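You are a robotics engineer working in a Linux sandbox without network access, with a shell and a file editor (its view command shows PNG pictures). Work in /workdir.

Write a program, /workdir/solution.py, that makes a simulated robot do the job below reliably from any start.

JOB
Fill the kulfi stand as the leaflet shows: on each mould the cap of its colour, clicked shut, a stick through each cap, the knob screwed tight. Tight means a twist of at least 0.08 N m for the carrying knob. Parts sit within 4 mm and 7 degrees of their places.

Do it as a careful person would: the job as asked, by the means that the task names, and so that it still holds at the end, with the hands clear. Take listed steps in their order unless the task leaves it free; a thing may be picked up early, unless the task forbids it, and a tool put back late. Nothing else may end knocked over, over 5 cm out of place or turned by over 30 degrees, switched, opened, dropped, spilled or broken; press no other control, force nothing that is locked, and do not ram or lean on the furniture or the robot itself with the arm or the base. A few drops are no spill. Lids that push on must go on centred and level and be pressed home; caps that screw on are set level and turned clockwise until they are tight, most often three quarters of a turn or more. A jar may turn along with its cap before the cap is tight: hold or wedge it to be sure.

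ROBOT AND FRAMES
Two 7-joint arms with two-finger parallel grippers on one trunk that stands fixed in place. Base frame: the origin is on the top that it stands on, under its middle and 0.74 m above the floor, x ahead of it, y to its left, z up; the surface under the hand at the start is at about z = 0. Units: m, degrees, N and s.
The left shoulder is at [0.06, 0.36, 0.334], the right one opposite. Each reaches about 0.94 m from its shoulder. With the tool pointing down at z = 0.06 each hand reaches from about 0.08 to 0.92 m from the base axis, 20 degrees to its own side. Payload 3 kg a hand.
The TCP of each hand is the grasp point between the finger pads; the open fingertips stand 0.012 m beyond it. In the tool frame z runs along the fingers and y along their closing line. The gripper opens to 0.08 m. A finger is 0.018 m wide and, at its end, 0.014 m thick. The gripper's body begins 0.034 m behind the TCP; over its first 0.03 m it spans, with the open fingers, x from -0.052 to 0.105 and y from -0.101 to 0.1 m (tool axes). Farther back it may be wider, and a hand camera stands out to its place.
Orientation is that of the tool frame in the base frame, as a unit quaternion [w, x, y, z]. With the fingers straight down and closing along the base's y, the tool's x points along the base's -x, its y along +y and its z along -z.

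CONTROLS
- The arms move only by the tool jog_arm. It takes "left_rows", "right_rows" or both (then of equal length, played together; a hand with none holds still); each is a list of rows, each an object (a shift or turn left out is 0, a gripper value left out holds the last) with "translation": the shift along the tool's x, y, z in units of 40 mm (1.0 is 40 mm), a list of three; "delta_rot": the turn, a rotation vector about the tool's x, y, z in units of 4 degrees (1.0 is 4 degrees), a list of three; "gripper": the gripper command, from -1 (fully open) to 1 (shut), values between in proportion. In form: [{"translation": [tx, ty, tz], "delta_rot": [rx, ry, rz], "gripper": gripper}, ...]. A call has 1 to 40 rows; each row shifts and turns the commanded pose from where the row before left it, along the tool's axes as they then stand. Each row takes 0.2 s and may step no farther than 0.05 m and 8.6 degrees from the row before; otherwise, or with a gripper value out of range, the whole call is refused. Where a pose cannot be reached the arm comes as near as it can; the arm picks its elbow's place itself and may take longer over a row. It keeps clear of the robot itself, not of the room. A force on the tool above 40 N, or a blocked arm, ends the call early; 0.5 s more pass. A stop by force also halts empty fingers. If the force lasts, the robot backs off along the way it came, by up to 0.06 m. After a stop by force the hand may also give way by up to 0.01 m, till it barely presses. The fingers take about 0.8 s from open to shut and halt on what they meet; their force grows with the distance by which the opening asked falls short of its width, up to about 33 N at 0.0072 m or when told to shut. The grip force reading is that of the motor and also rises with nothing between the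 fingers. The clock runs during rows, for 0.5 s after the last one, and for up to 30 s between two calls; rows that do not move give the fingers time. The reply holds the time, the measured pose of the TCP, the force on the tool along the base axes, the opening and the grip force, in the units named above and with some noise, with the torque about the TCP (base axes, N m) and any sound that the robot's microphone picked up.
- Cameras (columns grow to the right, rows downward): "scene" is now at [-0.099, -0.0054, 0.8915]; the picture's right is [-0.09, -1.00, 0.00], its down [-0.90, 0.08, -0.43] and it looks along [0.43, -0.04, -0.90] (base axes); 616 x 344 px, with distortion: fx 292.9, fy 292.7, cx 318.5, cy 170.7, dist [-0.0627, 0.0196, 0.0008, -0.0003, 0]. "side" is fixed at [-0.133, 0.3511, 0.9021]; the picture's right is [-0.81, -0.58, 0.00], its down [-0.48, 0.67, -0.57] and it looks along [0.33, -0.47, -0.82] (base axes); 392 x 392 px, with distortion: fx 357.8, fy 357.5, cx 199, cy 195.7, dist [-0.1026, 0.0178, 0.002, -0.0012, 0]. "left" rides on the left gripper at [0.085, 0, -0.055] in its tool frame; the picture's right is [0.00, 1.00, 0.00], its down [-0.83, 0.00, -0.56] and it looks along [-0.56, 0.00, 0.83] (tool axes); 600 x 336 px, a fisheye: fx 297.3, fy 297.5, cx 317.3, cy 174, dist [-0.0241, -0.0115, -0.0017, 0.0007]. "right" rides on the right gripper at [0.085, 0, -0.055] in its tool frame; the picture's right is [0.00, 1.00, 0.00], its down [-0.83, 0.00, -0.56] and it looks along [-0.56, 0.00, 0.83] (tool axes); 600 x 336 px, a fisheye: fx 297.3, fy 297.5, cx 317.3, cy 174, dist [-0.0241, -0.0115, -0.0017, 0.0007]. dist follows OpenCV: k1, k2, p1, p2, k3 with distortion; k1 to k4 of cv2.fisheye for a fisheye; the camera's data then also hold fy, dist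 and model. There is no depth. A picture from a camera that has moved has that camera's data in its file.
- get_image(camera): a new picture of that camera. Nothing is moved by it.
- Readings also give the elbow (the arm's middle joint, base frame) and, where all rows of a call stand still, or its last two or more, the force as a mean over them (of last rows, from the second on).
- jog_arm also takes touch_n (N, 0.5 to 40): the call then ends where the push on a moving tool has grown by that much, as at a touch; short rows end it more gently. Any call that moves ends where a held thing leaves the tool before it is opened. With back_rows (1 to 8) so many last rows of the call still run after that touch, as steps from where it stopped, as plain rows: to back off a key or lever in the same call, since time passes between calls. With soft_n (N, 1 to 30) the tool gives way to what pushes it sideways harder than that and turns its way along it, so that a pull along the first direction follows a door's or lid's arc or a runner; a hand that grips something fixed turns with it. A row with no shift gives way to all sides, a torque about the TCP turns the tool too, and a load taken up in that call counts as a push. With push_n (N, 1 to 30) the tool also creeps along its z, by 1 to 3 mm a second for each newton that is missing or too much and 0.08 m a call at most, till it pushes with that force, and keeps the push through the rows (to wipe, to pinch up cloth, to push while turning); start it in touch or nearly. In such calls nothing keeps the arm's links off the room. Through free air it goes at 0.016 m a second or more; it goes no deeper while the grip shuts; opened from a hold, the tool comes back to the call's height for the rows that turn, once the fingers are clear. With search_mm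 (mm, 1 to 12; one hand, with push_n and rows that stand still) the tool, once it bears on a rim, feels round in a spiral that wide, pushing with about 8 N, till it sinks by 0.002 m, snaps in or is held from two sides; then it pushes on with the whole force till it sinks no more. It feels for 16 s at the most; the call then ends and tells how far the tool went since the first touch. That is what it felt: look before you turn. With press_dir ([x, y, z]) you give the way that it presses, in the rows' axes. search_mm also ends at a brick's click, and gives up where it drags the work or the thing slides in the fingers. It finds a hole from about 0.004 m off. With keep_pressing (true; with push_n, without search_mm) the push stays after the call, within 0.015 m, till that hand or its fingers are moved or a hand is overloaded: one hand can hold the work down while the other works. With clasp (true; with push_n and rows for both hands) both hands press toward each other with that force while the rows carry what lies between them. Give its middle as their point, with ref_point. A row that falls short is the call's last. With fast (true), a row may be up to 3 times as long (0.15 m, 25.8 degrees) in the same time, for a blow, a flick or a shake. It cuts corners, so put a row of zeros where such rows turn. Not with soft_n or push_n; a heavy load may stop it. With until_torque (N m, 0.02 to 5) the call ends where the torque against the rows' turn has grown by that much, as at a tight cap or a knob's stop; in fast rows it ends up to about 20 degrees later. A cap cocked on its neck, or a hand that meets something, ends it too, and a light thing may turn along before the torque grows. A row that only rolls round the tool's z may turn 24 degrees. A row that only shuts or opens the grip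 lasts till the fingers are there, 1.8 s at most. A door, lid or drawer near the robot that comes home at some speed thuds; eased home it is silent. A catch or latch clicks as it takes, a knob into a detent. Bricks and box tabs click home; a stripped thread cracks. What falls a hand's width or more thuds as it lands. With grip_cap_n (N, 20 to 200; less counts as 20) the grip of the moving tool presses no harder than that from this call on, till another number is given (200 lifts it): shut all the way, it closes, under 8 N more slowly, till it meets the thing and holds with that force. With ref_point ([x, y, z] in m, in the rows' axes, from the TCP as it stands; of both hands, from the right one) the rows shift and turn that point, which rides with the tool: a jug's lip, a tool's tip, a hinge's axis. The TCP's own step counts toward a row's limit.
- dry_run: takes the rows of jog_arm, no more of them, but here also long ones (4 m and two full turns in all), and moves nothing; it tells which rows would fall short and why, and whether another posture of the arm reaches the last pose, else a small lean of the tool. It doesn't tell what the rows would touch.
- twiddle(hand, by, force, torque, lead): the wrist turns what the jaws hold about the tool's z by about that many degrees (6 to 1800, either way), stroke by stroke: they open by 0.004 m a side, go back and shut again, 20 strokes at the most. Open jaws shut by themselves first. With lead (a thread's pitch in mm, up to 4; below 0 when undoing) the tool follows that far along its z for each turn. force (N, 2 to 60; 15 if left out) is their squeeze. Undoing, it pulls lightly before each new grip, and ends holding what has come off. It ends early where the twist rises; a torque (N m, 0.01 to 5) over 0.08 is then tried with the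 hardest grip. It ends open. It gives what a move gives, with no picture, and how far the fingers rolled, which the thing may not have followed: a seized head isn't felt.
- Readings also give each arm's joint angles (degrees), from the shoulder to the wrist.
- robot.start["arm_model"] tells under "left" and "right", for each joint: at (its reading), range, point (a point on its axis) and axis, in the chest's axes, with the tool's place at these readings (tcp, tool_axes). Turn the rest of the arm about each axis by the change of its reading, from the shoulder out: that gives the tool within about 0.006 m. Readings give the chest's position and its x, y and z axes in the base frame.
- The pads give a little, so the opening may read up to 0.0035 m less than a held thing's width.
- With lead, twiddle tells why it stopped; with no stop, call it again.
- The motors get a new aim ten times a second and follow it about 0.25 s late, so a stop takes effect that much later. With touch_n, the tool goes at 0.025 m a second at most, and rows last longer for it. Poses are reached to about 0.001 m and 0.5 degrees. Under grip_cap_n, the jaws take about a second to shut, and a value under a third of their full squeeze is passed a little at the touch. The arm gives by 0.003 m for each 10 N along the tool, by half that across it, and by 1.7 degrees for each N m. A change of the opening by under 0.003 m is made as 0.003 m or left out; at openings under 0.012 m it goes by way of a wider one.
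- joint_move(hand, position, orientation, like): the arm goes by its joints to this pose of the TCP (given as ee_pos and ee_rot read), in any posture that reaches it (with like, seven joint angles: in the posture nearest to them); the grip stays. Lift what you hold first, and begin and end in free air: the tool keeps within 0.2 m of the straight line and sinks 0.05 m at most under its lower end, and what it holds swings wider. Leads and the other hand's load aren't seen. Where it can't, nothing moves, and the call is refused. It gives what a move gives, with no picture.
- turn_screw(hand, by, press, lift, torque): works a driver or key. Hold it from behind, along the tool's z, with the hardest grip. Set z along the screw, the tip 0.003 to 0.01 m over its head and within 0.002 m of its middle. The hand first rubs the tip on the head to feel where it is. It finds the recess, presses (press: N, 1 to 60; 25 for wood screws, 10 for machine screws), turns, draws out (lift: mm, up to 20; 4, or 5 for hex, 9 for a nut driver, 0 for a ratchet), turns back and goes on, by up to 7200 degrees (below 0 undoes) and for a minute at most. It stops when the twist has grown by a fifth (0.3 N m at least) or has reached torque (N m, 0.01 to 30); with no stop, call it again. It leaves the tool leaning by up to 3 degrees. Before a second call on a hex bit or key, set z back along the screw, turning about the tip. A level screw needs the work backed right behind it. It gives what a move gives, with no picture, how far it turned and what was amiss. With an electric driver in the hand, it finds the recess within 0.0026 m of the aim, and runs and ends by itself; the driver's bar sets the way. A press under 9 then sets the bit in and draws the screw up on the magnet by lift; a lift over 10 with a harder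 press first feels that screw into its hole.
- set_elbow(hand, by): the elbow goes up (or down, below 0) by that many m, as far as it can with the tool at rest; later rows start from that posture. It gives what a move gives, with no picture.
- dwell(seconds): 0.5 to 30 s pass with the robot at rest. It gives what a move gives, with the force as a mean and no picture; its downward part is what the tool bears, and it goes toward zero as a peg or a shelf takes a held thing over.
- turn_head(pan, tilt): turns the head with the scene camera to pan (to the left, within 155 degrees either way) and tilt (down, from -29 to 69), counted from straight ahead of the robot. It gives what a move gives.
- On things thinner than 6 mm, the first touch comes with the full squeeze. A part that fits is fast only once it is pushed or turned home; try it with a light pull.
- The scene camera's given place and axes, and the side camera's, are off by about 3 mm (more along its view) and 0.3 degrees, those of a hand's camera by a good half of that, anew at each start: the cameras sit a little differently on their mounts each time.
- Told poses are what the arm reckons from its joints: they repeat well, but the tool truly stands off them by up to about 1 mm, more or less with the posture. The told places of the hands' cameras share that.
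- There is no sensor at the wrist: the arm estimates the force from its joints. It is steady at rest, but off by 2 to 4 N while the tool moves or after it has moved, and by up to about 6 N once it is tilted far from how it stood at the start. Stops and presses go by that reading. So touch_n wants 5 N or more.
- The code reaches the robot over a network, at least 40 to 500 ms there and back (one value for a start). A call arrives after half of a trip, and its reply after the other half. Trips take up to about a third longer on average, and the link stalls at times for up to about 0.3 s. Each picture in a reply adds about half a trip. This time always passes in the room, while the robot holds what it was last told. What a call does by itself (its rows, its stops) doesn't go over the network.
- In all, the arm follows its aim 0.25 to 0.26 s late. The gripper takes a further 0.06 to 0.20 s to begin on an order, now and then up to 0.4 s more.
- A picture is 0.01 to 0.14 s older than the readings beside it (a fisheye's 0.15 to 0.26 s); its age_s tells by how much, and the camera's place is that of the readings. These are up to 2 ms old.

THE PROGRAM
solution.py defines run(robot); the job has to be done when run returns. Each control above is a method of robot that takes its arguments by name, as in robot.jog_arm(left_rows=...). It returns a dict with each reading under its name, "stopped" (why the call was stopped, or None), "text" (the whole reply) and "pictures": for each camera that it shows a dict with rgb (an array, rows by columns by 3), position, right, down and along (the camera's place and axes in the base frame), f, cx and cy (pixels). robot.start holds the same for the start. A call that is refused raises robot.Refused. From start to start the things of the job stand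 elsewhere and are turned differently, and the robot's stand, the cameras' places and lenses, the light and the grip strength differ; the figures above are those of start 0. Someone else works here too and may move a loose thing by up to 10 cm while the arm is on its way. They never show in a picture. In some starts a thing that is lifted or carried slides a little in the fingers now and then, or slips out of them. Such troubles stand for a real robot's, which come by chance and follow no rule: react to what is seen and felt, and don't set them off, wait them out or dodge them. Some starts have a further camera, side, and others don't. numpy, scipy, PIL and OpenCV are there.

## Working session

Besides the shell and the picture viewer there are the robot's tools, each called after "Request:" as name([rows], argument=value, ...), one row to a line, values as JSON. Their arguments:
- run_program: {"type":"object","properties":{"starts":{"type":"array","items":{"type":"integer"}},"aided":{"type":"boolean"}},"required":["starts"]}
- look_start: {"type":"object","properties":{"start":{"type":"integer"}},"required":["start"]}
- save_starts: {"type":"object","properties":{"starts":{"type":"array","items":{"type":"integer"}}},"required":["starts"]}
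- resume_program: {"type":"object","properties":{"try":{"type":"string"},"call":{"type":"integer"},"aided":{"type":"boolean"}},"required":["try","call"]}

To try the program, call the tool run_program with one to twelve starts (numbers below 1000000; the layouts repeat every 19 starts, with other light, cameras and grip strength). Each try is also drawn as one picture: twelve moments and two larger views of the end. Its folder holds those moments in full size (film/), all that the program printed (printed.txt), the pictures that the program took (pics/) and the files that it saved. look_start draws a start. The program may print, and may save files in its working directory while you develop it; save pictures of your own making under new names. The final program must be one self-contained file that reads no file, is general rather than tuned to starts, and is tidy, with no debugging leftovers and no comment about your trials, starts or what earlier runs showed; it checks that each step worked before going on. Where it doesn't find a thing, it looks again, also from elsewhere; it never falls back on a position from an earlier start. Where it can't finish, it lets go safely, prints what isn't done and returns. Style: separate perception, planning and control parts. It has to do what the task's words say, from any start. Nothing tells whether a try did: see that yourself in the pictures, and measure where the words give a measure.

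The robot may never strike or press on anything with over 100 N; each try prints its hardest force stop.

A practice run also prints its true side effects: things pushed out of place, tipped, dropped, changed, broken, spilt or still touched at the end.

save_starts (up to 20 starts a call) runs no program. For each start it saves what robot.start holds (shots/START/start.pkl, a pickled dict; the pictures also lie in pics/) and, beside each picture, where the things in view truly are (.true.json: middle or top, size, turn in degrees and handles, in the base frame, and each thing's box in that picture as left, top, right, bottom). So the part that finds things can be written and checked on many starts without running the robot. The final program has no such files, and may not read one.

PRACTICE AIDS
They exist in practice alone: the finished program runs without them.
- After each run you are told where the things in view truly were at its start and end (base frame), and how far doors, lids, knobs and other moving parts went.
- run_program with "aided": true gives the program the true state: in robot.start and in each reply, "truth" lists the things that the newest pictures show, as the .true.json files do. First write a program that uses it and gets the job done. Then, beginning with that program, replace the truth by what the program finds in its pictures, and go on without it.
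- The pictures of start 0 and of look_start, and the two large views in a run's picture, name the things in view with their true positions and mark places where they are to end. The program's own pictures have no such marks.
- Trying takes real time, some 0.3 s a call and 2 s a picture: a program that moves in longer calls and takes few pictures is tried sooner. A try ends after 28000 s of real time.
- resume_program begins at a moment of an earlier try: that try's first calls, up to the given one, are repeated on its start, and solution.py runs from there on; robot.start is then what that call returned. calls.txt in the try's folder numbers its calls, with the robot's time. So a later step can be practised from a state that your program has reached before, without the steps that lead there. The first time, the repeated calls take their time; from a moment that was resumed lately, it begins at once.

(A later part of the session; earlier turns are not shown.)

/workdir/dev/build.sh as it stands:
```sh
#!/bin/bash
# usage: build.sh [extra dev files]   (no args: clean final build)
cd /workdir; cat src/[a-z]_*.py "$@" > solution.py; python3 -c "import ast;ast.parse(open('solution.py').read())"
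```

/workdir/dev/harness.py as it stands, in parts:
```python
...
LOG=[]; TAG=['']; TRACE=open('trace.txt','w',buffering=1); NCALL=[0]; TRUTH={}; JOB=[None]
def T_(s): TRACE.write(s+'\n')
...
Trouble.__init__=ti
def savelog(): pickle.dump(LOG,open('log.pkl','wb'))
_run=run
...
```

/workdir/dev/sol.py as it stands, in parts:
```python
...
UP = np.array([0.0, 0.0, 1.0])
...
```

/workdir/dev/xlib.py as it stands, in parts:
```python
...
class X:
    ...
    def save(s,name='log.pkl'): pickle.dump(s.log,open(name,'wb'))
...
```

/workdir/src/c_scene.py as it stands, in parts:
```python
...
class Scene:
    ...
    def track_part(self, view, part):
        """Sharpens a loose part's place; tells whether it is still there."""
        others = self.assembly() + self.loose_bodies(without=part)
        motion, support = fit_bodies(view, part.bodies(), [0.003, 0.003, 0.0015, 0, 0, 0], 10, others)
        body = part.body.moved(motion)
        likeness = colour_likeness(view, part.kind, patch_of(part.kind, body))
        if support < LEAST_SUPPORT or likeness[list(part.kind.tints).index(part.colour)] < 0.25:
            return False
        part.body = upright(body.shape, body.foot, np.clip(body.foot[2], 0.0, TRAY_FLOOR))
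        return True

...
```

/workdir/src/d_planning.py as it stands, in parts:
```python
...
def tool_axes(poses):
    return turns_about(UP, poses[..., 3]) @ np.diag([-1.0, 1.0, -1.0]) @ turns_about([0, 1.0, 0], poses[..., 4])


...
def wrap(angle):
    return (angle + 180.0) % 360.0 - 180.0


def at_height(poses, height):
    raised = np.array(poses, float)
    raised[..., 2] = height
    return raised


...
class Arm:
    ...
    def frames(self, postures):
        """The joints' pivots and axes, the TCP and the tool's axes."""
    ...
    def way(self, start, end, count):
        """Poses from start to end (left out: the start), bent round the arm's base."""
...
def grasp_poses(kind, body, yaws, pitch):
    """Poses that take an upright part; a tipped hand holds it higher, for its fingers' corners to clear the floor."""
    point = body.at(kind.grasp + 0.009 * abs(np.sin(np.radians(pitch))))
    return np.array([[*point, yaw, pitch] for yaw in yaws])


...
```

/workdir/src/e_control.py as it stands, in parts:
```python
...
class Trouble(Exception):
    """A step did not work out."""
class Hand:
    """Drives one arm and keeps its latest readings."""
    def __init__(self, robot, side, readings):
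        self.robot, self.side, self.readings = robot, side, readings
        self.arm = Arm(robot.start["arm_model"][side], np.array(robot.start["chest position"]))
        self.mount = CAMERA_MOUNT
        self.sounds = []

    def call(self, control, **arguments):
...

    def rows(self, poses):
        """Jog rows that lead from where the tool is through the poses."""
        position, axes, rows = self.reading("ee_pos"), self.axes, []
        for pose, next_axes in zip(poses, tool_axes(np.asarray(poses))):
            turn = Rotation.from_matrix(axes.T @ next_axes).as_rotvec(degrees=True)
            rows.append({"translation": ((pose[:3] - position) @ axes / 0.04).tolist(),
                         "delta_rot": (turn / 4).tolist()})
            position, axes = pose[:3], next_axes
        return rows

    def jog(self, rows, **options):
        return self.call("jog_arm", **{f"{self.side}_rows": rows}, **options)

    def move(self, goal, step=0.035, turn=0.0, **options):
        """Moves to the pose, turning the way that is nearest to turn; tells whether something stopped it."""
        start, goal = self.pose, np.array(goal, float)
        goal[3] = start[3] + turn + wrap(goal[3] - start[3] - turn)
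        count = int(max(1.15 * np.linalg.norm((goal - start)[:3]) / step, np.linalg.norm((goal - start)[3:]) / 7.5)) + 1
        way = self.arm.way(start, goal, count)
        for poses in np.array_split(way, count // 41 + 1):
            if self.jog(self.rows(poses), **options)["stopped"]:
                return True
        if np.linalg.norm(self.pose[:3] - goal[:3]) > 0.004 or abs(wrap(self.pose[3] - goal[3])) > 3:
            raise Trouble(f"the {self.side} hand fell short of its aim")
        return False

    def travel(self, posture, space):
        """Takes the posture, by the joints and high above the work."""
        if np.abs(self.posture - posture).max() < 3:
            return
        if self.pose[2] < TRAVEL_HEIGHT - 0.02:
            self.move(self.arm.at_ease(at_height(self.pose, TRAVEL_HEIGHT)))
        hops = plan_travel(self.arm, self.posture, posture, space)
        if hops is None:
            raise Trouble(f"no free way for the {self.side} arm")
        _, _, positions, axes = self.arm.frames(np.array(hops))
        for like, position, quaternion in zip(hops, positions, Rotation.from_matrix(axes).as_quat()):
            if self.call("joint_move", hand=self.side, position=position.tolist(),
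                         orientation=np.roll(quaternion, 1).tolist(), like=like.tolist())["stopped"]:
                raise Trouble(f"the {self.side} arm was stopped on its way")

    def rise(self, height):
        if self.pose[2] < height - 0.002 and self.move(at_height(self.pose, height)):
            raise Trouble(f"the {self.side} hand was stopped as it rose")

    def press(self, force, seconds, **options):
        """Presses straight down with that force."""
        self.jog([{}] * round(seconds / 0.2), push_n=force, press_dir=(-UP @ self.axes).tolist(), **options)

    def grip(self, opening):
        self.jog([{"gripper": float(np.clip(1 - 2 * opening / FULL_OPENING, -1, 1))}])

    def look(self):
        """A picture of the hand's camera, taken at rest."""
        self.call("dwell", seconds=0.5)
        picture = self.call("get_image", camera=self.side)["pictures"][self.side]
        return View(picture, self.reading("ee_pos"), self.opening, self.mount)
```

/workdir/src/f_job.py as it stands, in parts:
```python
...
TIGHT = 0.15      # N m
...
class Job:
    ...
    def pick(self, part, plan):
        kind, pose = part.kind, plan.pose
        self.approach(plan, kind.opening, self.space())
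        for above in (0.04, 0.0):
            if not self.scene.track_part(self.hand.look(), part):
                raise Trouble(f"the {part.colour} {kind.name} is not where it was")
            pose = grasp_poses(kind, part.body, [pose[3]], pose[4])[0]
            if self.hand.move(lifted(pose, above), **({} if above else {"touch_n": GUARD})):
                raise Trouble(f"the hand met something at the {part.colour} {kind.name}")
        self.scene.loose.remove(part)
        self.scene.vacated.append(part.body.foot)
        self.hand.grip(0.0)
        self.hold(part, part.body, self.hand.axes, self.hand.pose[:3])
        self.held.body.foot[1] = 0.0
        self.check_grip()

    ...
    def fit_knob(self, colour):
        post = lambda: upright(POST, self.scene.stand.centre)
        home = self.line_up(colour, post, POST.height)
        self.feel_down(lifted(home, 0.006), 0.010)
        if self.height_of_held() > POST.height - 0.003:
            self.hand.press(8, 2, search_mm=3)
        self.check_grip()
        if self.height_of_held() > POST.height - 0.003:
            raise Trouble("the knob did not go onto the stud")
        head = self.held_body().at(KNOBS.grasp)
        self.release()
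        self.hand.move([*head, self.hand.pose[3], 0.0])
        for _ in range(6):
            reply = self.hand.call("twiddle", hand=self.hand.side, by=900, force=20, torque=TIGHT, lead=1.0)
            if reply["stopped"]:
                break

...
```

```bash
cd /workdir; awk '/== green-mould/,/== pink-mould/' runs/014_start1/trace.txt | cut -c1-230; awk '/== yellow-cap/,0' runs/014_start1/trace.txt | grep -v "survey<" | cut -c1-330
```

```text
== green-mould
52 t81.5 r jog t_rows=3 [0.3362 0.0139 0.3098] [-10.1  -0. ] F[0.5 2.5 0.7] w0.0639 q[56,-13,-3,136,-1,56,64]  
53 t83.7 r joi  [ 0.5178 -0.4254  0.3833] [-16.3   4.5] F[1.  1.9 0.5] w0.0639 q[28,-19,-36,127,0,71,9] 0.3 
54 t86.0 r joi  [ 0.2089 -0.7932  0.3864] [-18.5  -7.7] F[-0.5  2.7 -0.5] w0.0639 q[0,-24,-70,118,0,85,-45] 0.6 
55 t87.9 l joi  [0.2601 0.5676 0.3732] [-22.4 -29.9] F[2.5 0.4 2.2] w0.08 q[-1,-57,-56,146,1,88,-47] 1.1 
56 t91.2 l joi  [0.3179 0.3397 0.4669] [50.9 -2.5] F[1.8 1.  0.2] w0.08 q[3,-58,1,146,1,88,55] 1.3 
57 t93.1 l joi  [0.4424 0.3739 0.3093] [45.2 -0. ] F[0.7 1.1 0.9] w0.08 q[24,-30,-24,150,-14,59,55] 2.2 
58 t94.3 l jog t_rows=1 [0.4423 0.3739 0.3094] [45.2  0. ] F[0.7 1.1 1. ] w0.0639 q[24,-30,-24,150,-14,59,55]  
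59 t95.6 l jog t_rows=3 [0.4412 0.3745 0.2203] [44.7  0.1] F[1.1 0.3 0.2] w0.0639 q[24,-21,-27,157,-14,43,53]  
   picture 13 green-mould pick<take_step
      fit track_part n1 r10 support 0.59 foot [0.4425 0.3744 0.0038] moved [ 0.5  0.4 -0.2] turn [0. 0. 0.]
62 t98.9 l jog t_rows=4 [0.4434 0.3744 0.1224] [45.2 -0. ] F[2.3 0.7 0. ] w0.0639 q[28,-2,-30,159,-2,22,45]  
   picture 14 green-mould pick<take_step
      fit track_part n1 r10 support 0.47 foot [0.4441 0.3759 0.0014] moved [ 1.6  1.5 -2.4] turn [0. 0. 0.]
65 t103.0 l jog t_rows=2 ouch_n=7.0 [0.4439 0.3757 0.0798] [45.   0.3] F[ 0.5 -0.3  0.4] w0.0639 q[26,8,-26,158,13,16,33]  
66 t104.4 l jog t_rows=1 [0.444  0.3757 0.08  ] [45.   0.2] F[ 0.5 -0.3  0.3] w0.0409 q[26,8,-26,158,13,16,33]  
67 t106.7 l jog t_rows=7 [0.4435 0.3751 0.2651] [45.2  0.2] F[ 1.9  0.4 -1.1] w0.0409 q[25,-26,-28,153,-15,52,55]  
68 t110.6 l jog t_rows=15 [ 0.3674 -0.0536  0.264 ] [49.6  0.3] F[ 1.7 -0.5 -1.1] w0.0409 q[50,-1,3,130,0,50,103]  
   picture 15 green-mould look_at_held<line_up
      truth: pista mould [0.443, 0.375, 0.048] -> [0.367, -0.054, 0.232] tilt 0 yaw -85.0
      fit track_held n1 r8 support 0.54 foot [ 0.3681 -0.053   0.1865] moved [-0.7 -0.1 -0.8] turn [ 0.   0.1 -0. ]
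      fit track_held n1 r30 support 0.54 foot [ 0.3681 -0.053   0.1867] moved [-0.6 -0.1 -1.1] turn [ 0.  -0.1  0. ]
      fit track_stand n13 r10 support 0.43 foot [0.4014 0.0028 0.    ] moved [ 2. -0.  0.] turn [0.  0.  0.6]
71 t114.3 l jog t_rows=4 [ 0.3719 -0.0546  0.146 ] [49.6 -0. ] F[0.8 0.2 0.3] w0.0409 q[50,12,3,134,-1,34,104]  
   picture 16 green-mould look_at_held<line_up
      truth: pista mould [0.367, -0.054, 0.232] -> [0.371, -0.055, 0.114] tilt 0 yaw -85.0
      fit track_held n1 r8 support 0.66 foot [ 0.3726 -0.054   0.0679] moved [ 0.3 -0.   0.1] turn [-0.1  0.3 -0. ]
      fit track_held n1 r30 support 0.66 foot [ 0.3726 -0.054   0.0678] moved [ 0.3 -0.   0.2] turn [-0.1  0.4 -0. ]
      fit track_stand n13 r10 support 0.40 foot [0.4007 0.0023 0.    ] moved [-0.7 -0.6  0. ] turn [ 0.   0.  -0.8]
74 t117.7 l jog t_rows=1 [ 0.3703 -0.0549  0.1459] [49.7 -0.5] F[ 2.8  0.5 -0.2] w0.0409 q[50,12,3,134,-2,34,104]  
   picture 17 green-mould look_at_held<line_up
      fit track_held n1 r8 support 0.63 foot [ 0.3711 -0.0536  0.0678] moved [-0.1  0.1  0.1] turn [-0.1  0.1  0. ]
      fit track_held n1 r30 support 0.63 foot [ 0.3711 -0.0536  0.0677] moved [-0.1  0.1  0.3] turn [-0.1  0.1  0. ]
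      fit track_stand n13 r10 support 0.42 foot [0.401  0.0021 0.    ] moved [ 0.3 -0.1  0. ] turn [ 0.  0. -0.]
77 t120.8 l jog t_rows=1 [ 0.3701 -0.0548  0.1468] [49.5 -0. ] F[ 2.5 -0.1 -1.2] w0.0409 q[50,12,3,134,-1,34,104]  
78 t123.4 l jog t_rows=2 ouch_n=7.0 [ 0.3695 -0.0552  0.1011] [49.7 -0.4] F[ 0.9 -0.8 -0.5] w0.0409 q[53,18,0,134,-1,28,104]  
79 t126.0 l jog t_rows=9 ouch_n=7.0 [ 0.3701 -0.0542  0.0889] [49.8 -0. ] F[1.5 3.1 0. ] w0.0409 q[53,20,0,134,0,26,103]  ["stopped in row 9 (left hand): the force on the tool changed by as much as was asked; the commanded pose no
80 t127.2 l jog t_rows=1 [ 0.37   -0.0554  0.0901] [49.7 -0.2] F[1.3 1.6 1.2] w0.0639 q[53,20,0,134,-1,27,104]  
81 t128.9 l jog t_rows=5 [ 0.3697 -0.0546  0.2199] [49.8 -0.2] F[ 2.3 -0.5 -0.5] w0.0639 q[52,4,1,132,0,44,103]  
   picture 18 green-mould take_step<take_step
      truth: pista mould [0.37, -0.055, 0.114] -> [0.37, -0.055, 0.056] tilt 0 yaw -85.0
      fit track_stand n14 r10 support 0.43 foot [0.401  0.0015 0.    ] moved [ 0.  -0.6  0. ] turn [ 0.   0.  -0.4]
== pink-mould
== yellow-cap
163 t270.6 r jog t_rows=3 [0.3931 0.0644 0.3101] [-81.5 -14.2] F[1.2 0.8 1.3] w0.0637 q[-19,32,85,111,-39,83,-199]  
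164 t273.8 r joi  [ 0.547  -0.4409  0.324 ] [125.2   3. ] F[2.6 0.5 1.5] w0.0637 q[-16,3,14,114,-20,84,-122] 6.8 
165 t277.1 r joi  [ 0.2101 -0.7928  0.3854] [-18.3  -8. ] F[-0.9  2.5 -0.7] w0.0637 q[0,-24,-70,118,1,85,-46] 0.9 
166 t279.0 l joi  [0.26   0.5676 0.3725] [-22.5 -29.7] F[ 2.  -0.2  0.3] w0.0639 q[-1,-57,-56,146,1,88,-47] 1.1 
167 t281.6 l joi  [0.189  0.1352 0.4666] [-42.5  -3.8] F[ 1.7 -0.2  0.6] w0.0639 q[58,-58,1,146,1,88,16] 2.0 
168 t284.8 l joi  [ 0.3297 -0.2429  0.3102] [-44.9   0.1] F[-0.1  0.4  0.6] w0.0639 q[75,21,-10,94,4,66,18] 4.2 
169 t286.2 l jog t_rows=1 [ 0.3295 -0.2428  0.3096] [-44.9   0.1] F[0.2 0.  0.9] w0.0679 q[75,21,-10,94,4,66,18]  
170 t287.8 l jog t_rows=4 [ 0.3435 -0.276   0.2202] [-44.9   0.1] F[1.  0.7 0. ] w0.0679 q[75,33,-11,89,7,59,17]  
   picture 34 yellow-cap pick<take_step
      fit track_part n1 r10 support 0.71 foot [ 0.3457 -0.2764  0.0012] moved [ 1.7 -0.4 -2.8] turn [0. 0. 0.]
173 t291.4 l jog t_rows=6 [ 0.3471 -0.2778  0.0566] [-44.9  -0.2] F[ 0.5 -0.1  0.2] w0.0679 q[72,48,-8,89,8,43,16]  
   picture 35 yellow-cap pick<take_step
      fit track_part n1 r10 support 0.66 foot [ 0.3466 -0.2773  0.0017] moved [ 0.9 -0.9  0.4] turn [0. 0. 0.]
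176 t295.8 l jog t_rows=2 ouch_n=7.0 [ 0.3463 -0.2775  0.0163] [-44.9  -0.2] F[1.4 1.6 1.1] w0.0679 q[73,52,-8,88,10,40,16]  ["stopped in row 2 (left hand): the force on the tool changed by as much as was asked; the commanded pose now lies on the row's line,as far along as the tool got"]
!! the hand met something at the yellow cap
177 t297.3 l jog t_rows=1 [ 0.3463 -0.2775  0.0163] [-45.4  -0.2] F[1.3 1.3 0.9] w0.0708 q[73,52,-8,88,9,40,15]  
178 t299.4 l jog t_rows=7 [ 0.3473 -0.2758  0.2201] [-45.4  -0.1] F[ 0.5  1.1 -0.3] w0.0708 q[72,33,-8,89,6,58,17]  
179 t301.0 l jog t_rows=4 [ 0.3317 -0.2429  0.3097] [-45.4  -0.2] F[ 1.   0.2 -0.2] w0.0708 q[75,21,-11,94,4,66,18]  
180 t303.3 l joi  [0.3501 0.1206 0.3195] [ 0.1 29.1] F[ 1.4 -1.5 -2.2] w0.0708 q[35,-14,-3,134,14,85,28] 0.9 
183 t306.8 l joi  [0.2494 0.2601 0.3201] [ 0. 29.] F[ 0.5  0.  -2.6] w0.0708 q[16,-43,2,157,10,94,16] 0.2 
186 t310.2 l joi  [0.35   0.3805 0.3203] [-0.1 29.2] F[ 1.1 -0.6 -2.4] w0.0708 q[-4,-26,1,144,-1,91,-3] 0.5 
189 t313.8 l joi  [0.3013 0.4838 0.4393] [ -9.5 -11. ] F[0.4 0.1 0.4] w0.0708 q[-1,-58,-29,146,0,88,-25] 0.8 
190 t315.9 l joi  [0.2098 0.7929 0.3856] [18.3 -7.9] F[2.1 0.  0.9] w0.0708 q[0,-24,-70,118,0,85,-46] 0.7 
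191 t318.9 r joi  [ 0.3504 -0.3797  0.3199] [-0.1 29. ] F[0.2 1.7 1.5] w0.0637 q[-4,-26,2,144,-1,90,-3] 0.4 
194 t322.1 r joi  [ 0.2502 -0.2601  0.32  ] [ 0.2 29. ] F[1.8 1.9 1.1] w0.0637 q[13,-43,5,157,11,94,14] 0.3 
197 t326.5 r joi  [ 0.3504 -0.1198  0.3196] [-0.1 29. ] F[1.2 1.2 0.9] w0.0637 q[31,-14,1,134,15,85,27] 1.4 
   survey: Stand(centre=array([0.4  , 0.002]), angle=np.float64(170.0)) white-cap[ 0.266 -0.19 ] yellow-cap[ 0.344 -0.276] pink-cap[ 0.356 -0.192] green-cap[ 0.254 -0.274] purple-cap[ 0.252 -0.358] bamboo-stick[ 0.438 -0.354] bamboo-stick[ 0.434 -0.404] bamboo-stick[ 0.45  -0.204] bamboo-stick[ 0.442 -0.304] bamboo-stick[ 0.446 
== yellow-cap
200 t335.2 r joi  [ 0.459  -0.4688  0.3908] [-11.1  12.6] F[-0.3  2.  -0.7] w0.0637 q[16,-19,-35,126,7,85,-9] 0.6 
201 t337.2 r joi  [ 0.209  -0.7924  0.3852] [-18.1  -8.3] F[-1.3  2.1 -0.6] w0.0637 q[0,-25,-70,118,0,85,-45] 0.4 
202 t339.2 l joi  [0.2595 0.5676 0.3732] [-22.4 -29.8] F[ 1.8 -0.5  1.3] w0.0708 q[-1,-57,-56,146,1,88,-47] 1.1 
203 t342.0 l joi  [0.1893 0.1354 0.4665] [-42.5  -3.8] F[1.9 0.7 1.4] w0.0708 q[58,-58,1,146,1,88,16] 2.1 
204 t345.1 l joi  [ 0.3287 -0.2434  0.3099] [-44.9  -0. ] F[1.4 0.2 1.1] w0.0708 q[76,21,-12,94,5,66,18] 2.8 
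205 t346.6 l jog t_rows=1 [ 0.3288 -0.2432  0.31  ] [-44.9  -0. ] F[1.4 0.2 1. ] w0.0679 q[76,21,-12,94,5,66,18]  
206 t348.2 l jog t_rows=4 [ 0.3452 -0.2752  0.2204] [-45.    0.1] F[0.5 0.5 0.6] w0.0679 q[74,33,-10,89,6,59,17]  
   picture 42 yellow-cap pick<take_step
      fit track_part n1 r10 support 0.67 foot [ 0.3459 -0.2763  0.0009] moved [ 1.9 -0.3 -3.1] turn [0. 0. 0.]
209 t351.9 l jog t_rows=6 [ 0.3464 -0.2764  0.0557] [-45.    0.1] F[0.8 0.9 0.3] w0.0679 q[73,48,-8,90,9,43,16]  
   picture 43 yellow-cap pick<take_step
      fit track_part n1 r10 support 0.69 foot [ 0.3469 -0.2771  0.0018] moved [ 1.  -0.7  0.9] turn [0. 0. 0.]
212 t356.0 l jog t_rows=2 ouch_n=7.0 [ 0.3465 -0.2763  0.0164] [-45.   -0.2] F[0.8 0.3 0.5] w0.0679 q[72,52,-8,88,9,40,16]  
213 t358.1 l jog t_rows=1 [ 0.3466 -0.2771  0.0164] [-45.   -0.3] F[ 1.4  0.3 -0.2] w0.049 q[72,52,-8,88,9,40,16]  
214 t360.2 l jog t_rows=7 [ 0.3471 -0.2761  0.1992] [-45.  -0.] F[ 0.  -0.1 -0.9] w0.049 q[74,34,-10,90,7,57,17]  
215 t363.0 l jog t_rows=10 [0.3364 0.0127 0.1985] [-9.9 -0.5] F[ 0.4 -0.2  0.1] w0.049 q[69,-6,-18,147,-3,38,44]  
   picture 44 yellow-cap look_at_held<line_up
      truth: yellow mould cap [0.346, -0.276, 0.016] -> [0.336, 0.012, 0.198] tilt 0 yaw -60.0
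      fit track_held n1 r8 support 0.59 foot [0.3368 0.0123 0.1845] moved [-0.  -0.  -0.8] turn [ 0.   1.1 -0. ]
      fit track_held n1 r30 support 0.59 foot [0.3367 0.0123 0.1845] moved [ 0.1 -0.  -0.9] turn [ 0.   1.2 -0. ]
      fit track_stand n17 r10 support 0.40 foot [0.4002 0.0018 0.    ] moved [ 0.2 -0.2  0. ] turn [ 0.   0.  -0.6]
218 t366.8 l jog t_rows=3 [0.3375 0.014  0.1291] [-9.9 -1.2] F[ 1.8  0.6 -0.1] w0.049 q[68,5,-17,149,1,25,41]  
   picture 45 yellow-cap look_at_held<line_up
      truth: yellow mould cap [0.336, 0.012, 0.198] -> [0.337, 0.014, 0.128] tilt 1 yaw -60.0
      fit track_held n1 r8 support 0.60 foot [0.338  0.014  0.1148] moved [ 0.1 -0.  -0. ] turn [-0.   0.1 -0. ]
      fit track_held n1 r30 support 0.60 foot [0.338  0.014  0.1148] moved [ 0.1 -0.  -0. ] turn [-0.   0.1 -0. ]
      fit track_stand n17 r10 support 0.43 foot [0.4006 0.0017 0.    ] moved [ 0.4 -0.2  0. ] turn [0.  0.  0.1]
      fit locate n1 r6 support 0.60 foot [0.3376 0.0133 0.012 ] moved [ 0.  -0.1  0. ] turn [0. 0. 0.]
221 t370.2 l jog t_rows=1 [0.3364 0.0126 0.1276] [-10.   -1.7] F[1.3 1.2 0.3] w0.049 q[69,5,-16,149,0,25,42]  
222 t371.3 l jog t_rows=1 ouch_n=7.0 [0.3382 0.0144 0.1179] [-9.9 -1.8] F[1.1 0.9 0. ] w0.049 q[73,7,-21,149,4,23,39]  
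223 t374.6 l jog t_rows=11 ouch_n=7.0 [0.3374 0.0127 0.1042] [-10.   -1.1] F[1.  1.  2.2] w0.049 q[73,10,-20,148,6,22,37]  ["stopped in row 11 (left hand): the force on the tool changed by as much as was asked; the commanded pose now lies on the row's line,as far along as the tool got"]
224 t376.9 l jog t_rows=8 push_n=12 [0.3381 0.0124 0.1036] [-9.9 -1.1] F[ 1.2  2.9 11.6] w0.049 q[73,10,-20,148,6,22,37]  
225 t379.1 l jog t_rows=1 [0.3381 0.0125 0.1039] [-10.   -1.1] F[ 1.1  1.2 -0.6] w0.0681 q[73,10,-20,148,6,22,37]  
226 t380.1 l jog t_rows=1 [0.3369 0.0129 0.1178] [-10.   -0.2] F[ 1.   1.  -0.1] w0.0681 q[72,7,-20,148,5,25,38]  
!! the left hand fell short of its aim
227 t381.6 l jog t_rows=1 [0.3369 0.0129 0.1179] [-10.   -0.2] F[1.4 0.8 0.1] w0.0711 q[72,7,-20,148,5,25,38]  
228 t383.1 l jog t_rows=4 [0.3375 0.0133 0.2202] [-9.9 -0.1] F[ 1.   0.5 -0.7] w0.0711 q[71,-8,-20,146,-4,42,44]  
229 t384.5 l jog t_rows=3 [0.3378 0.0136 0.3102] [-9.9 -0.2] F[ 1.2 -0.5 -0.7] w0.0711 q[72,-17,-19,140,-7,57,47]  
230 t386.4 l joi  [0.4197 0.03   0.3799] [ 0.1 29.1] F[ 0.9  0.6 -2.8] w0.0711 q[46,2,-10,107,17,95,33] 8.9 
      truth: yellow mould cap [0.337, 0.014, 0.128] -> [0.338, 0.013, 0.103] tilt 0 yaw -60.0
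233 t390.0 l joi  [0.3202 0.1705 0.3799] [ 0.2 28.9] F[ 2.6  0.3 -1.2] w0.0711 q[30,-26,-2,136,13,95,26] 1.0 
236 t393.3 l joi  [0.4203 0.2905 0.38  ] [ 0.1 29. ] F[ 1.7  0.3 -2.8] w0.0711 q[9,-15,0,125,4,98,8] 0.2 
239 t397.3 l joi  [0.3072 0.4601 0.449 ] [-6.3 -8.2] F[1.3 1.2 1. ] w0.0711 q[-1,-58,-23,146,1,88,-19] 1.4 
240 t399.6 l joi  [0.2094 0.7922 0.385 ] [18.3 -8.2] F[ 3.5 -0.9  2. ] w0.0711 q[-1,-24,-70,118,1,85,-46] 0.8 
241 t403.3 r joi  [ 0.4199 -0.2902  0.3797] [-0.2 29.1] F[1.7 1.1 1.1] w0.0637 q[8,-15,0,125,4,98,8] 0.3 
244 t406.6 r joi  [ 0.3199 -0.1701  0.3797] [ 0.4 28.8] F[2.3 1.2 0.5] w0.0637 q[29,-25,-2,136,12,96,26] 1.3 
247 t410.0 r joi  [ 0.4197 -0.0299  0.3801] [ 0.  29.1] F[ 0.9  0.9 -0.6] w0.0637 q[32,2,3,107,16,95,33] 2.0 
   survey: Stand(centre=array([0.398, 0.002]), angle=np.float64(170.0)) white-cap[ 0.266 -0.19 ] pink-cap[ 0.356 -0.192] green-cap[ 0.254 -0.274] purple-cap[ 0.252 -0.358] bamboo-stick[ 0.45  -0.204] bamboo-stick[ 0.434 -0.404] bamboo-stick[ 0.446 -0.254] bamboo-stick[ 0.438 -0.354] bamboo-stick[ 0.442 -0.304] black-knob[ 0.334 
```

```bash
cd /workdir; python3 - <<'E'
s=open('src/e_control.py').read()
a=s.index('    def rows(self'); b=s.index('    def travel(')
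s=s[:a]+'''    def jog(self, rows, **options):
        return self.call("jog_arm", **{f"{self.side}_rows": rows}, **options)

    def play(self, poses, **options):
        """Jogs through the poses; tells whether something stopped it."""
        position, axes = self.commanded or (self.pose[:3], self.axes)
        rows = []
        for pose, next_axes in zip(poses, tool_axes(poses)):
            turn = Rotation.from_matrix(axes.T @ next_axes).as_rotvec(degrees=True)
            rows.append({"translation": ((pose[:3] - position) @ axes / 0.04).tolist(),
                         "delta_rot": (turn / 4).tolist()})
            position, axes = pose[:3], next_axes
        stopped = bool(self.jog(rows, **options)["stopped"])
        self.commanded = None if stopped else (position, axes)
        return stopped

    def move(self, goal, step=0.035, turn=0.0, **options):
        """Moves to the pose, turning the way that is nearest to turn; tells whether something stopped it."""
        for _ in range(2):
            start, goal = self.pose, np.array(goal, float)
            goal[3] = start[3] + turn + wrap(goal[3] - start[3] - turn)
            span = goal - start
            count = int(max(1.15 * np.linalg.norm(span[:3]) / step, np.linalg.norm(span[3:]) / 7.0)) + 1
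            for poses in np.array_split(self.arm.way(start, goal, count), count // 41 + 1):
                if self.play(poses, **options):
                    return True
            miss = np.linalg.norm(self.pose[:3] - goal[:3])
            if miss < 0.002 and abs(wrap(self.pose[3] - goal[3])) < 1.5:
                return False
            self.commanded, turn = None, 0.0
        if miss > 0.004 or abs(wrap(self.pose[3] - goal[3])) > 3:
            raise Trouble(f"the {self.side} hand fell short of its aim")
        return False

'''+s[b:]
s=s.replace('''        _, _, positions, axes = self.arm.frames(np.array(hops))
''','''        _, _, positions, axes = self.arm.frames(np.array(hops))
        self.commanded = None
''').replace('''                raise Trouble(f"the {self.side} arm was stopped on its way")
''','''                raise Trouble(f"the {self.side} arm was stopped on its way")
        self.commanded = positions[-1], axes[-1]
''')
s=s.replace('''        self.sounds = []
''','''        self.commanded = None  # the TCP and axes that the arm was last told, where they are known
        self.sounds = []
''')
s=s.replace('''press_dir=(-UP @ self.axes).tolist(), **options)
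''','''press_dir=(-UP @ self.axes).tolist(), **options)
        self.commanded = None

    def screw(self, angle, torque):
        """Turns what lies between the jaws down a fine thread; tells whether it has come tight."""
        reply = self.call("twiddle", hand=self.side, by=angle, force=20, torque=torque, lead=1.0)
        self.commanded = None
        return "torque asked" in (reply["stopped"] or "")
''')
open('src/e_control.py','w').write(s)
s=open('src/f_job.py').read()
s=s.replace('''            reply = self.hand.call("twiddle", hand=self.hand.side, by=900, force=20, torque=TIGHT, lead=1.0)
            if reply["stopped"]:
                break''','''            if self.hand.screw(900, TIGHT):
                break''')
s=s.replace('''            pose = grasp_poses(kind, part.body, [pose[3]], pose[4])[0]
''','''            pose = at_height(grasp_poses(kind, part.body, [pose[3]], pose[4])[0], plan.pose[2])
''')
open('src/f_job.py','w').write(s)
s=open('src/c_scene.py').read()
s=s.replace("[0.003, 0.003, 0.0015, 0, 0, 0], 10, others","[0.003, 0.003, 0.0, 0, 0, 0], 10, others")
open('src/c_scene.py','w').write(s)
s=open('dev/harness.py').read()
s=s.replace("def savelog()",'''_play=Hand.play
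def play(self,poses,**o):
    known=self.commanded is not None; st=_play(self,poses,**o)
    if not st: ERR.append((known,*(self.pose-poses[-1])))
    return st
ERR=[]; Hand.play=play
import time as _t; T0=_t.time()
def savelog()''').replace("def savelog(): pickle.dump(LOG,open('log.pkl','wb'))","def savelog(): pickle.dump(LOG,open('log.pkl','wb')); np.save('err.npy',np.array(ERR)); T_(f'real {_t.time()-T0:.0f} cpu {_t.process_time():.0f}')")
open('dev/harness.py','w').write(s)
E
dev/build.sh dev/harness.py
```

```text
(no output)
```

Request:
run_program(starts=[3,5,9], aided=true)

```text
start 3: the program crashed; ended at 440 s after 296 calls; force stops 0; side effects: none; picture: runs/015_start3/film.png
truly, at the start (base frame, m): kulfi stand middle [0.401, -0.057, 0.074], turned -78.0 degrees; mango mould middle [0.288, 0.137, 0.048], turned -87.0 degrees; bamboo stick middle [0.459, -0.258, 0.074], turned -88.0 degrees; pista mould middle [0.419, 0.304, 0.048], turned -87.0 degrees; bamboo stick middle [0.461, -0.308, 0.074], turned -88.0 degrees; rose mould middle [0.359, 0.211, 0.048], turned -87.0 degrees; bamboo stick middle [0.462, -0.358, 0.074], turned -88.0 degrees; malai mould middle [0.425, 0.135, 0.048], turned -46.0 degrees; bamboo stick middle [0.464, -0.408, 0.074], turned -88.0 degrees; jamun mould middle [0.289, 0.252, 0.048], turned -43.0 degrees; bamboo stick middle [0.465, -0.458, 0.074], turned -88.0 degrees; yellow mould cap middle [0.362, -0.341, 0.016], turned -88.0 degrees; green mould cap middle [0.272, -0.349, 0.016], turned -88.0 degrees; pink mould cap middle [0.364, -0.256, 0.016], turned -88.0 degrees; white mould cap middle [0.274, -0.264, 0.016], turned -88.0 degrees; purple mould cap middle [0.279, -0.434, 0.016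], turned -88.0 degrees
truly, at the end (base frame, m): kulfi stand middle [0.401, -0.057, 0.074], turned -78.0 degrees; mango mould middle [0.338, -0.071, 0.056], turned -90.0 degrees; bamboo stick middle [0.459, -0.258, 0.074], turned -88.0 degrees; pista mould middle [0.395, -0.121, 0.056], turned -97.0 degrees; bamboo stick middle [0.461, -0.308, 0.074], turned -88.0 degrees; rose mould middle [0.46, -0.084, 0.056], turned -82.0 degrees; bamboo stick middle [0.462, -0.358, 0.074], turned -88.0 degrees; malai mould middle [0.445, -0.01, 0.056], turned -42.0 degrees; bamboo stick middle [0.464, -0.408, 0.074], turned -88.0 degrees; jamun mould middle [0.369, -0.001, 0.056], turned -75.0 degrees; bamboo stick middle [0.465, -0.458, 0.074], turned -88.0 degrees; yellow mould cap middle [0.338, -0.071, 0.102], turned -106.0 degrees; green mould cap middle [0.395, -0.121, 0.102], turned -128.0 degrees; pink mould cap middle [0.46, -0.084, 0.102], turned 112.0 degrees; white mould cap middle [0.445, -0.01, 0.102], turned -86.0 degrees; purple mould cap middle [0.279, -0.434, 0.016], turned -88.0 degrees
purple cap: the left hand fell short of its aim
Traceback (most recent call last):
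  File "solution.py", line 1319, in do
    self.take_step(kind, colour)
    ~~~~~~~~~~~~~~^^^^^^^^^^^^^^
  File "solution.py", line 1377, in take_step
    TAG[0]=colour+'-'+kind.name; T_('== '+TAG[0]); return _step(self,kind,colour)
                                                          ~~~~~^^^^^^^^^^^^^^^^^^
  File "solution.py", line 1295, in take_step
    self.pick(part, plan)
    ~~~~~~~~~^^^^^^^^^^^^
  File "solution.py", line 1160, in pick
    if self.hand.move(lifted(pose, above), **({} if above else {"touch_n": GUARD})):
       ~~~~~~~~~~~~~~^^^^^^^^^^^^^^^^^^^^^^^^^^^^^^^^^^^^^^^^^^^^^^^^^^^^^^^^^^^^^^
  File "solution.py", line 1028, in move
    raise Trouble(f"the {self.side} hand fell short of its aim")
<run_path>.Trouble: the left hand fell short of its aim

During handling of the above exception, another exception occurred:

Traceback (most recent call last):
  File "solution.py", line 1399, in run
    try: _run(robot)
         ~~~~^^^^^^^
  File "solution.py", line 1332, in run
    Job(robot).do()
    ~~~~~~~~~~~~~^^
  File "solution.py", line 1325, in do
    self.recover()
    ~~~~~~~~~~~~^^
  File "solution.py", line 1310, in recover
    self.survey()
    ~~~~~~~~~~~^^
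  File "solution.py", line 1129, in survey
    self.hand.travel(posture, self.space())
    ~~~~~~~~~~~~~~~~^^^^^^^^^^^^^^^^^^^^^^^
  File "solution.py", line 1039, in travel
    raise Trouble(f"no free way for the {self.side} arm")
<run_path>.Trouble: no free way for the left arm

start 5: the program ran to its end; ended at 165 s after 96 calls; force stops 0; side effects: none; picture: runs/015_start5/film.png
truly, at the start (base frame, m): kulfi stand middle [0.423, 0.021, 0.074], turned 101.0 degrees; mango mould middle [0.299, 0.209, 0.048], turned -87.0 degrees; bamboo stick middle [0.437, -0.196, 0.074], turned -90.0 degrees; pista mould middle [0.432, 0.375, 0.048], turned -87.0 degrees; bamboo stick middle [0.436, -0.246, 0.074], turned -90.0 degrees; rose mould middle [0.371, 0.282, 0.048], turned -87.0 degrees; bamboo stick middle [0.436, -0.296, 0.074], turned -90.0 degrees; malai mould middle [0.476, 0.178, 0.048], turned -129.0 degrees; bamboo stick middle [0.436, -0.346, 0.074], turned -90.0 degrees; jamun mould middle [0.258, 0.427, 0.048], turned -124.0 degrees; bamboo stick middle [0.436, -0.396, 0.074], turned -90.0 degrees; yellow mould cap middle [0.336, -0.276, 0.016], turned -90.0 degrees; green mould cap middle [0.246, -0.281, 0.016], turned -90.0 degrees; pink mould cap middle [0.342, -0.191, 0.016], turned -90.0 degrees; white mould cap middle [0.252, -0.196, 0.016], turned -90.0 degrees; purple mould cap middle [0.251, -0.366, 0.016], turned -90.0 degrees
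truly, at the end (base frame, m): kulfi stand middle [0.423, 0.021, 0.074], turned 101.0 degrees; mango mould middle [0.365, 0.048, 0.056], turned -99.0 degrees; bamboo stick middle [0.437, -0.196, 0.074], turned -90.0 degrees; pista mould middle [0.379, -0.027, 0.056], turned -86.0 degrees; bamboo stick middle [0.436, -0.246, 0.074], turned -90.0 degrees; rose mould middle [0.374, 0.281, 0.048], turned -84.0 degrees; bamboo stick middle [0.436, -0.296, 0.074], turned -90.0 degrees; malai mould middle [0.476, 0.178, 0.048], turned -129.0 degrees; bamboo stick middle [0.436, -0.346, 0.074], turned -90.0 degrees; jamun mould middle [0.258, 0.427, 0.048], turned -124.0 degrees; yellow mould cap middle [0.336, -0.276, 0.016], turned -90.0 degrees; green mould cap middle [0.246, -0.281, 0.016], turned -90.0 degrees; pink mould cap middle [0.342, -0.191, 0.016], turned -90.0 degrees; white mould cap middle [0.252, -0.196, 0.016], turned -90.0 degrees; purple mould cap middle [0.251, -0.366, 0.016], turned -90.0 degrees; carrying knob middle [0.336, -0.381, 0.02], turned -90.0 degrees
pink mould: the right hand was stopped as it rose

start 9: the program crashed; ended at 213 s after 155 calls; force stops 0; side effects: none; picture: runs/015_start9/film.png
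truly, at the start (base frame, m): kulfi stand middle [0.421, 0.008, 0.074], turned -83.0 degrees; mango mould middle [0.296, 0.194, 0.048], turned -87.0 degrees; bamboo stick middle [0.414, -0.183, 0.074], turned -83.0 degrees; pista mould middle [0.428, 0.361, 0.048], turned -87.0 degrees; bamboo stick middle [0.419, -0.232, 0.074], turned -83.0 degrees; rose mould middle [0.367, 0.267, 0.048], turned -87.0 degrees; bamboo stick middle [0.425, -0.282, 0.074], turned -83.0 degrees; malai mould middle [0.461, 0.167, 0.048], turned 63.0 degrees; bamboo stick middle [0.431, -0.332, 0.074], turned -83.0 degrees; jamun mould middle [0.241, 0.344, 0.048], turned 160.0 degrees; bamboo stick middle [0.436, -0.381, 0.074], turned -83.0 degrees; yellow mould cap middle [0.323, -0.273, 0.016], turned -83.0 degrees; green mould cap middle [0.235, -0.289, 0.016], turned -83.0 degrees; pink mould cap middle [0.319, -0.188, 0.016], turned -83.0 degrees; white mould cap middle [0.23, -0.204, 0.016], turned -83.0 degrees; purple mould cap middle [0.249, -0.373, 0.016], turned -83.0 degrees
truly, at the end (base frame, m): kulfi stand middle [0.421, 0.008, 0.074], turned -83.0 degrees; mango mould middle [0.357, -0.001, 0.056], turned -95.0 degrees; bamboo stick middle [0.414, -0.183, 0.074], turned -83.0 degrees; pista mould middle [0.409, -0.055, 0.056], turned -113.0 degrees; bamboo stick middle [0.419, -0.232, 0.074], turned -83.0 degrees; rose mould middle [0.478, -0.023, 0.056], turned -115.0 degrees; bamboo stick middle [0.425, -0.282, 0.074], turned -83.0 degrees; malai mould middle [0.467, 0.052, 0.056], turned 61.0 degrees; bamboo stick middle [0.431, -0.332, 0.074], turned -83.0 degrees; jamun mould middle [0.393, 0.066, 0.056], turned -126.0 degrees; bamboo stick middle [0.436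, -0.381, 0.074], turned -83.0 degrees; yellow mould cap middle [0.323, -0.273, 0.016], turned -83.0 degrees; green mould cap middle [0.235, -0.289, 0.016], turned -83.0 degrees; pink mould cap middle [0.319, -0.188, 0.016], turned -83.0 degrees; white mould cap middle [0.23, -0.204, 0.016], turned -83.0 degrees; purple mould cap middle [0.249, -0.373, 0.016], turned -83.0 degrees
yellow cap: no free way for the right arm
Traceback (most recent call last):
  File "solution.py", line 1319, in do
    self.take_step(kind, colour)
    ~~~~~~~~~~~~~~^^^^^^^^^^^^^^
  File "solution.py", line 1377, in take_step
    TAG[0]=colour+'-'+kind.name; T_('== '+TAG[0]); return _step(self,kind,colour)
                                                          ~~~~~^^^^^^^^^^^^^^^^^^
  File "solution.py", line 1295, in take_step
    self.pick(part, plan)
    ~~~~~~~~~^^^^^^^^^^^^
  File "solution.py", line 1155, in pick
    self.approach(plan, kind.opening, self.space())
    ~~~~~~~~~~~~~^^^^^^^^^^^^^^^^^^^^^^^^^^^^^^^^^^
  File "solution.py", line 1147, in approach
    self.use(plan.hand)
    ~~~~~~~~^^^^^^^^^^^
  File "solution.py", line 1117, in use
    self.hands[HANDS[1 - HANDS.index(side)]].travel(PARKED, self.space())
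    ~~~~~~~~~~~~~~~~~~~~~~~~~~~~~~~~~~~~~~~~~~~~~~~^^^^^^^^^^^^^^^^^^^^^^
  File "solution.py", line 1039, in travel
    raise Trouble(f"no free way for the {self.side} arm")
<run_path>.Trouble: no free way for the right arm

During handling of the above exception, another exception occurred:

Traceback (most recent call last):
  File "solution.py", line 1399, in run
    try: _run(robot)
         ~~~~^^^^^^^
  File "solution.py", line 1332, in run
    Job(robot).do()
    ~~~~~~~~~~~~~^^
  File "solution.py", line 1325, in do
    self.recover()
    ~~~~~~~~~~~~^^
  File "solution.py", line 1310, in recover
    self.survey()
    ~~~~~~~~~~~^^
  File "solution.py", line 1129, in survey
    self.hand.travel(posture, self.space())
    ~~~~~~~~~~~~~~~~^^^^^^^^^^^^^^^^^^^^^^^
  File "solution.py", line 1039, in travel
    raise Trouble(f"no free way for the {self.side} arm")
<run_path>.Trouble: no free way for the right arm
```

```bash
cd /workdir; tail -qn1 runs/015_*/trace.txt; awk '/== white-cap/,0' runs/015_start3/trace.txt | grep -v "fit \|picture" | tail -27 | cut -c1-210; echo; tail -9 runs/015_start5/trace.txt | cut -c1-400; echo; tail -8 runs/015_start9/trace.txt | cut -c1-200; python3 -c "
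import numpy as np,glob
E=np.vstack([np.load(f) for f in glob.glob('runs/015*/err.npy')]); E[:,4]=(E[:,4]+180)%360-180
for k in (0,1):
    e=E[E[:,0]==k,1:]*[1e3,1e3,1e3,1,1]; print(k,len(e),np.median(e,0).round(2),np.percentile(abs(e),68,axis=0).round(2),np.percentile(abs(e),95,axis=0).round(2))"
```

```text
real 489 cpu 30
real 149 cpu 12
real 232 cpu 19
      truth: white mould cap [0.445, -0.01, 0.196] -> [0.445, -0.008, 0.127] tilt 1 yaw -86.0
272 t400.8 l jog t_rows=1 [ 0.4454 -0.0077  0.13  ] [-132.5   -1. ] F[-0.7 -0.2 -2.4] w0.0484 q[52,16,-8,131,6,33,-93]  
273 t401.9 l jog t_rows=1 ouch_n=7.0 [ 0.4453 -0.0076  0.1201] [-132.5   -1. ] F[ 1.   0.4 -0.7] w0.0484 q[51,18,-7,131,6,32,-94]  
274 t404.8 l jog t_rows=11 ouch_n=7.0 [ 0.4459 -0.0083  0.1061] [-132.5   -1. ] F[-0.4 -0.2  0.5] w0.0484 q[51,20,-7,131,7,30,-94]  ["stopped in row 11 (left hand): the force on the tool changed by as much as w
275 t407.0 l jog t_rows=8 push_n=12 [ 0.4464 -0.0087  0.1058] [-132.5   -1.2] F[-1.1  2.2 12.6] w0.0484 q[50,20,-6,131,7,30,-94]  
276 t409.2 l jog t_rows=1 [ 0.4466 -0.0086  0.1059] [-132.5   -1.3] F[-1.6 -0.7  1. ] w0.0676 q[50,20,-6,130,7,30,-94]  
277 t410.1 l jog t_rows=1 [ 0.4451 -0.0073  0.1185] [-132.5    0.2] F[ 0.1  1.5 -1.9] w0.0676 q[52,18,-8,131,4,32,-92]  
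278 t410.9 l jog t_rows=1 [ 0.447  -0.0094  0.1226] [-132.5    0.1] F[ 1.   0.5 -1.4] w0.0676 q[52,18,-8,130,4,32,-92]  
279 t412.3 l jog t_rows=1 [ 0.4468 -0.0096  0.1226] [-132.5   -0.1] F[-0.9  0.6 -0.2] w0.0232 q[51,18,-7,131,4,32,-92]  
280 t414.2 l jog t_rows=7 ouch_n=7.0 [ 0.4469 -0.0098  0.1165] [-132.5   -0. ] F[ 0.6 -0.2  1.7] w0.0232 q[51,18,-7,130,4,31,-92]  ["stopped in row 6 (left hand): the force on the tool changed by as much as was
281 t417.2 l jog t_rows=12 push_n=30 [ 0.4484 -0.0111  0.1151] [-132.4   -0.1] F[-6.5  7.  30.7] w0.0249 q[51,19,-7,130,4,32,-92]  ['heard: snap']
282 t418.8 l jog t_rows=4 [ 0.4471 -0.0088  0.2062] [-132.4   -0.2] F[ 0.2  0.3 -1.3] w0.0232 q[50,8,-7,129,2,43,-90]  
283 t419.6 l jog t_rows=1 [ 0.4486 -0.0114  0.22  ] [-132.4   -0.2] F[ 0.2  0.2 -1.4] w0.0232 q[50,7,-7,128,1,45,-90]  
      truth: white mould cap [0.445, -0.008, 0.127] -> [0.445, -0.01, 0.102] tilt 0 yaw -86.0
== purple-cap
286 t423.3 l jog t_rows=3 [ 0.4477 -0.0117  0.3102] [-132.4   -0.1] F[ 1.1  1.1 -0.7] w0.0232 q[50,-1,-6,123,0,58,-89]  
287 t427.1 l joi  [ 0.2518 -0.3378  0.3096] [-44.8 -14.3] F[-0.4 -0.9 -0.6] w0.0232 q[66,26,12,89,-16,54,40] 0.4 
288 t428.7 l jog t_rows=1 [ 0.2519 -0.3378  0.3096] [-44.9 -14.3] F[-0.5 -0.9 -0.3] w0.0676 q[66,26,12,89,-16,54,40]  
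289 t431.7 l jog t_rows=5 [ 0.2782 -0.4335  0.22  ] [-44.7 -14.1] F[ 1.4 -0.7 -1.1] w0.0676 q[52,65,52,52,-57,70,49]  
292 t435.0 l jog t_rows=6 [ 0.2781 -0.4327  0.1788] [-44.9 -14.3] F[-0.5  1.  -0.4] w0.0676 q[45,83,82,54,-91,80,54]  ['left hand out of reach,approached as far as the arm can: row 2 (row 2: the arm would meet 
293 t435.8 l jog t_rows=4 [ 0.2778 -0.4328  0.1791] [-44.9 -14.3] F[-0.4  1.1 -0.5] w0.0676 q[45,83,82,54,-91,80,54]  ['left hand out of reach,approached as far as the arm can: row 1 (row 1: the arm would meet 
!! the left hand fell short of its aim
294 t437.1 l jog t_rows=1 [ 0.2779 -0.4328  0.1791] [-44.9 -14.3] F[-0.2  1.  -0.3] w0.0705 q[45,83,82,54,-91,80,54]  
295 t438.1 l jog t_rows=2 [ 0.2782 -0.4328  0.2201] [-44.9 -14.2] F[ 0.1 -0.3 -0.2] w0.0705 q[46,79,83,52,-88,82,53]  
296 t439.9 l jog t_rows=5 [ 0.2518 -0.3369  0.3103] [-44.9 -14.3] F[-1.5 -0.4 -0.3] w0.0705 q[24,71,94,85,-84,89,64]  
!! no free way for the left arm
real 489 cpu 30

      fit track_part n1 r10 support 0.59 foot [0.3718 0.2824 0.004 ] moved [1.8 0.4 0. ] turn [0. 0. 0.]
91 t156.9 r jog t_rows=4 [0.3717 0.2819 0.1232] [89.8 -0.1] F[ 1.2 -0.8 -0.2] w0.0643 q[65,43,-1,86,1,51,-26]  
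   picture 19 pink-mould pick<take_step
      fit track_part n1 r10 support 0.50 foot [0.3716 0.2829 0.004 ] moved [-0.2  0.5  0. ] turn [0. 0. 0.]
94 t161.3 r jog t_rows=2 ouch_n=7.0 [0.3714 0.2828 0.0831] [90.  -0.1] F[ 1.7 -0.6 -0.5] w0.0643 q[64,47,0,86,0,47,-26]  
95 t163.3 r jog t_rows=1 [0.3713 0.2828 0.0831] [90.  -0.1] F[ 1.8 -0.6 -0.4] w0.042 q[64,47,0,86,0,47,-26]  
96 t165.0 r jog t_rows=6 [0.3711 0.2827 0.2242] [90.  -0.4] F[ 1.3 -2.1 -0.9] w0.0053 q[64,35,1,84,0,60,-26]  ['stopped in row 5 (right hand): the held thing left the tool; the commanded pose is now the measured one']
!! the right hand was stopped as it rose
real 149 cpu 12

      truth: jamun mould [0.393, 0.067, 0.113] -> [0.393, 0.066, 0.056] tilt 0 yaw -126.0
      fit track_stand n17 r10 support 0.41 foot [0.4205 0.0076 0.    ] moved [-0.4  0.2  0. ] turn [ 0.   0.  -0.1]
== yellow-cap
154 t212.0 r jog t_rows=3 [0.392  0.0684 0.3104] [-76.4  -0.3] F[ 1.7  1.4 -1.6] w0.0636 q[-28,55,99,117,-55,82,-194]  
!! no free way for the right arm
155 t213.0 r jog t_rows=1 [0.3919 0.0686 0.3101] [-76.4  -0.4] F[ 1.3  1.4 -1. ] w0.0696 q[-28,55,99,117,-55,82,-194]  
!! no free way for the right arm
real 232 cpu 19
0 35 [-0.3 -0.   0.   0.   0. ] [0.6  0.61 0.72 0.   0.11] [ 1.16  1.95 14.22  0.11  0.32]
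1 151 [ 0.   -0.02  0.02  0.    0.  ] [0.4  0.47 0.4  0.07 0.14] [0.88 0.82 0.85 0.23 0.28]
```

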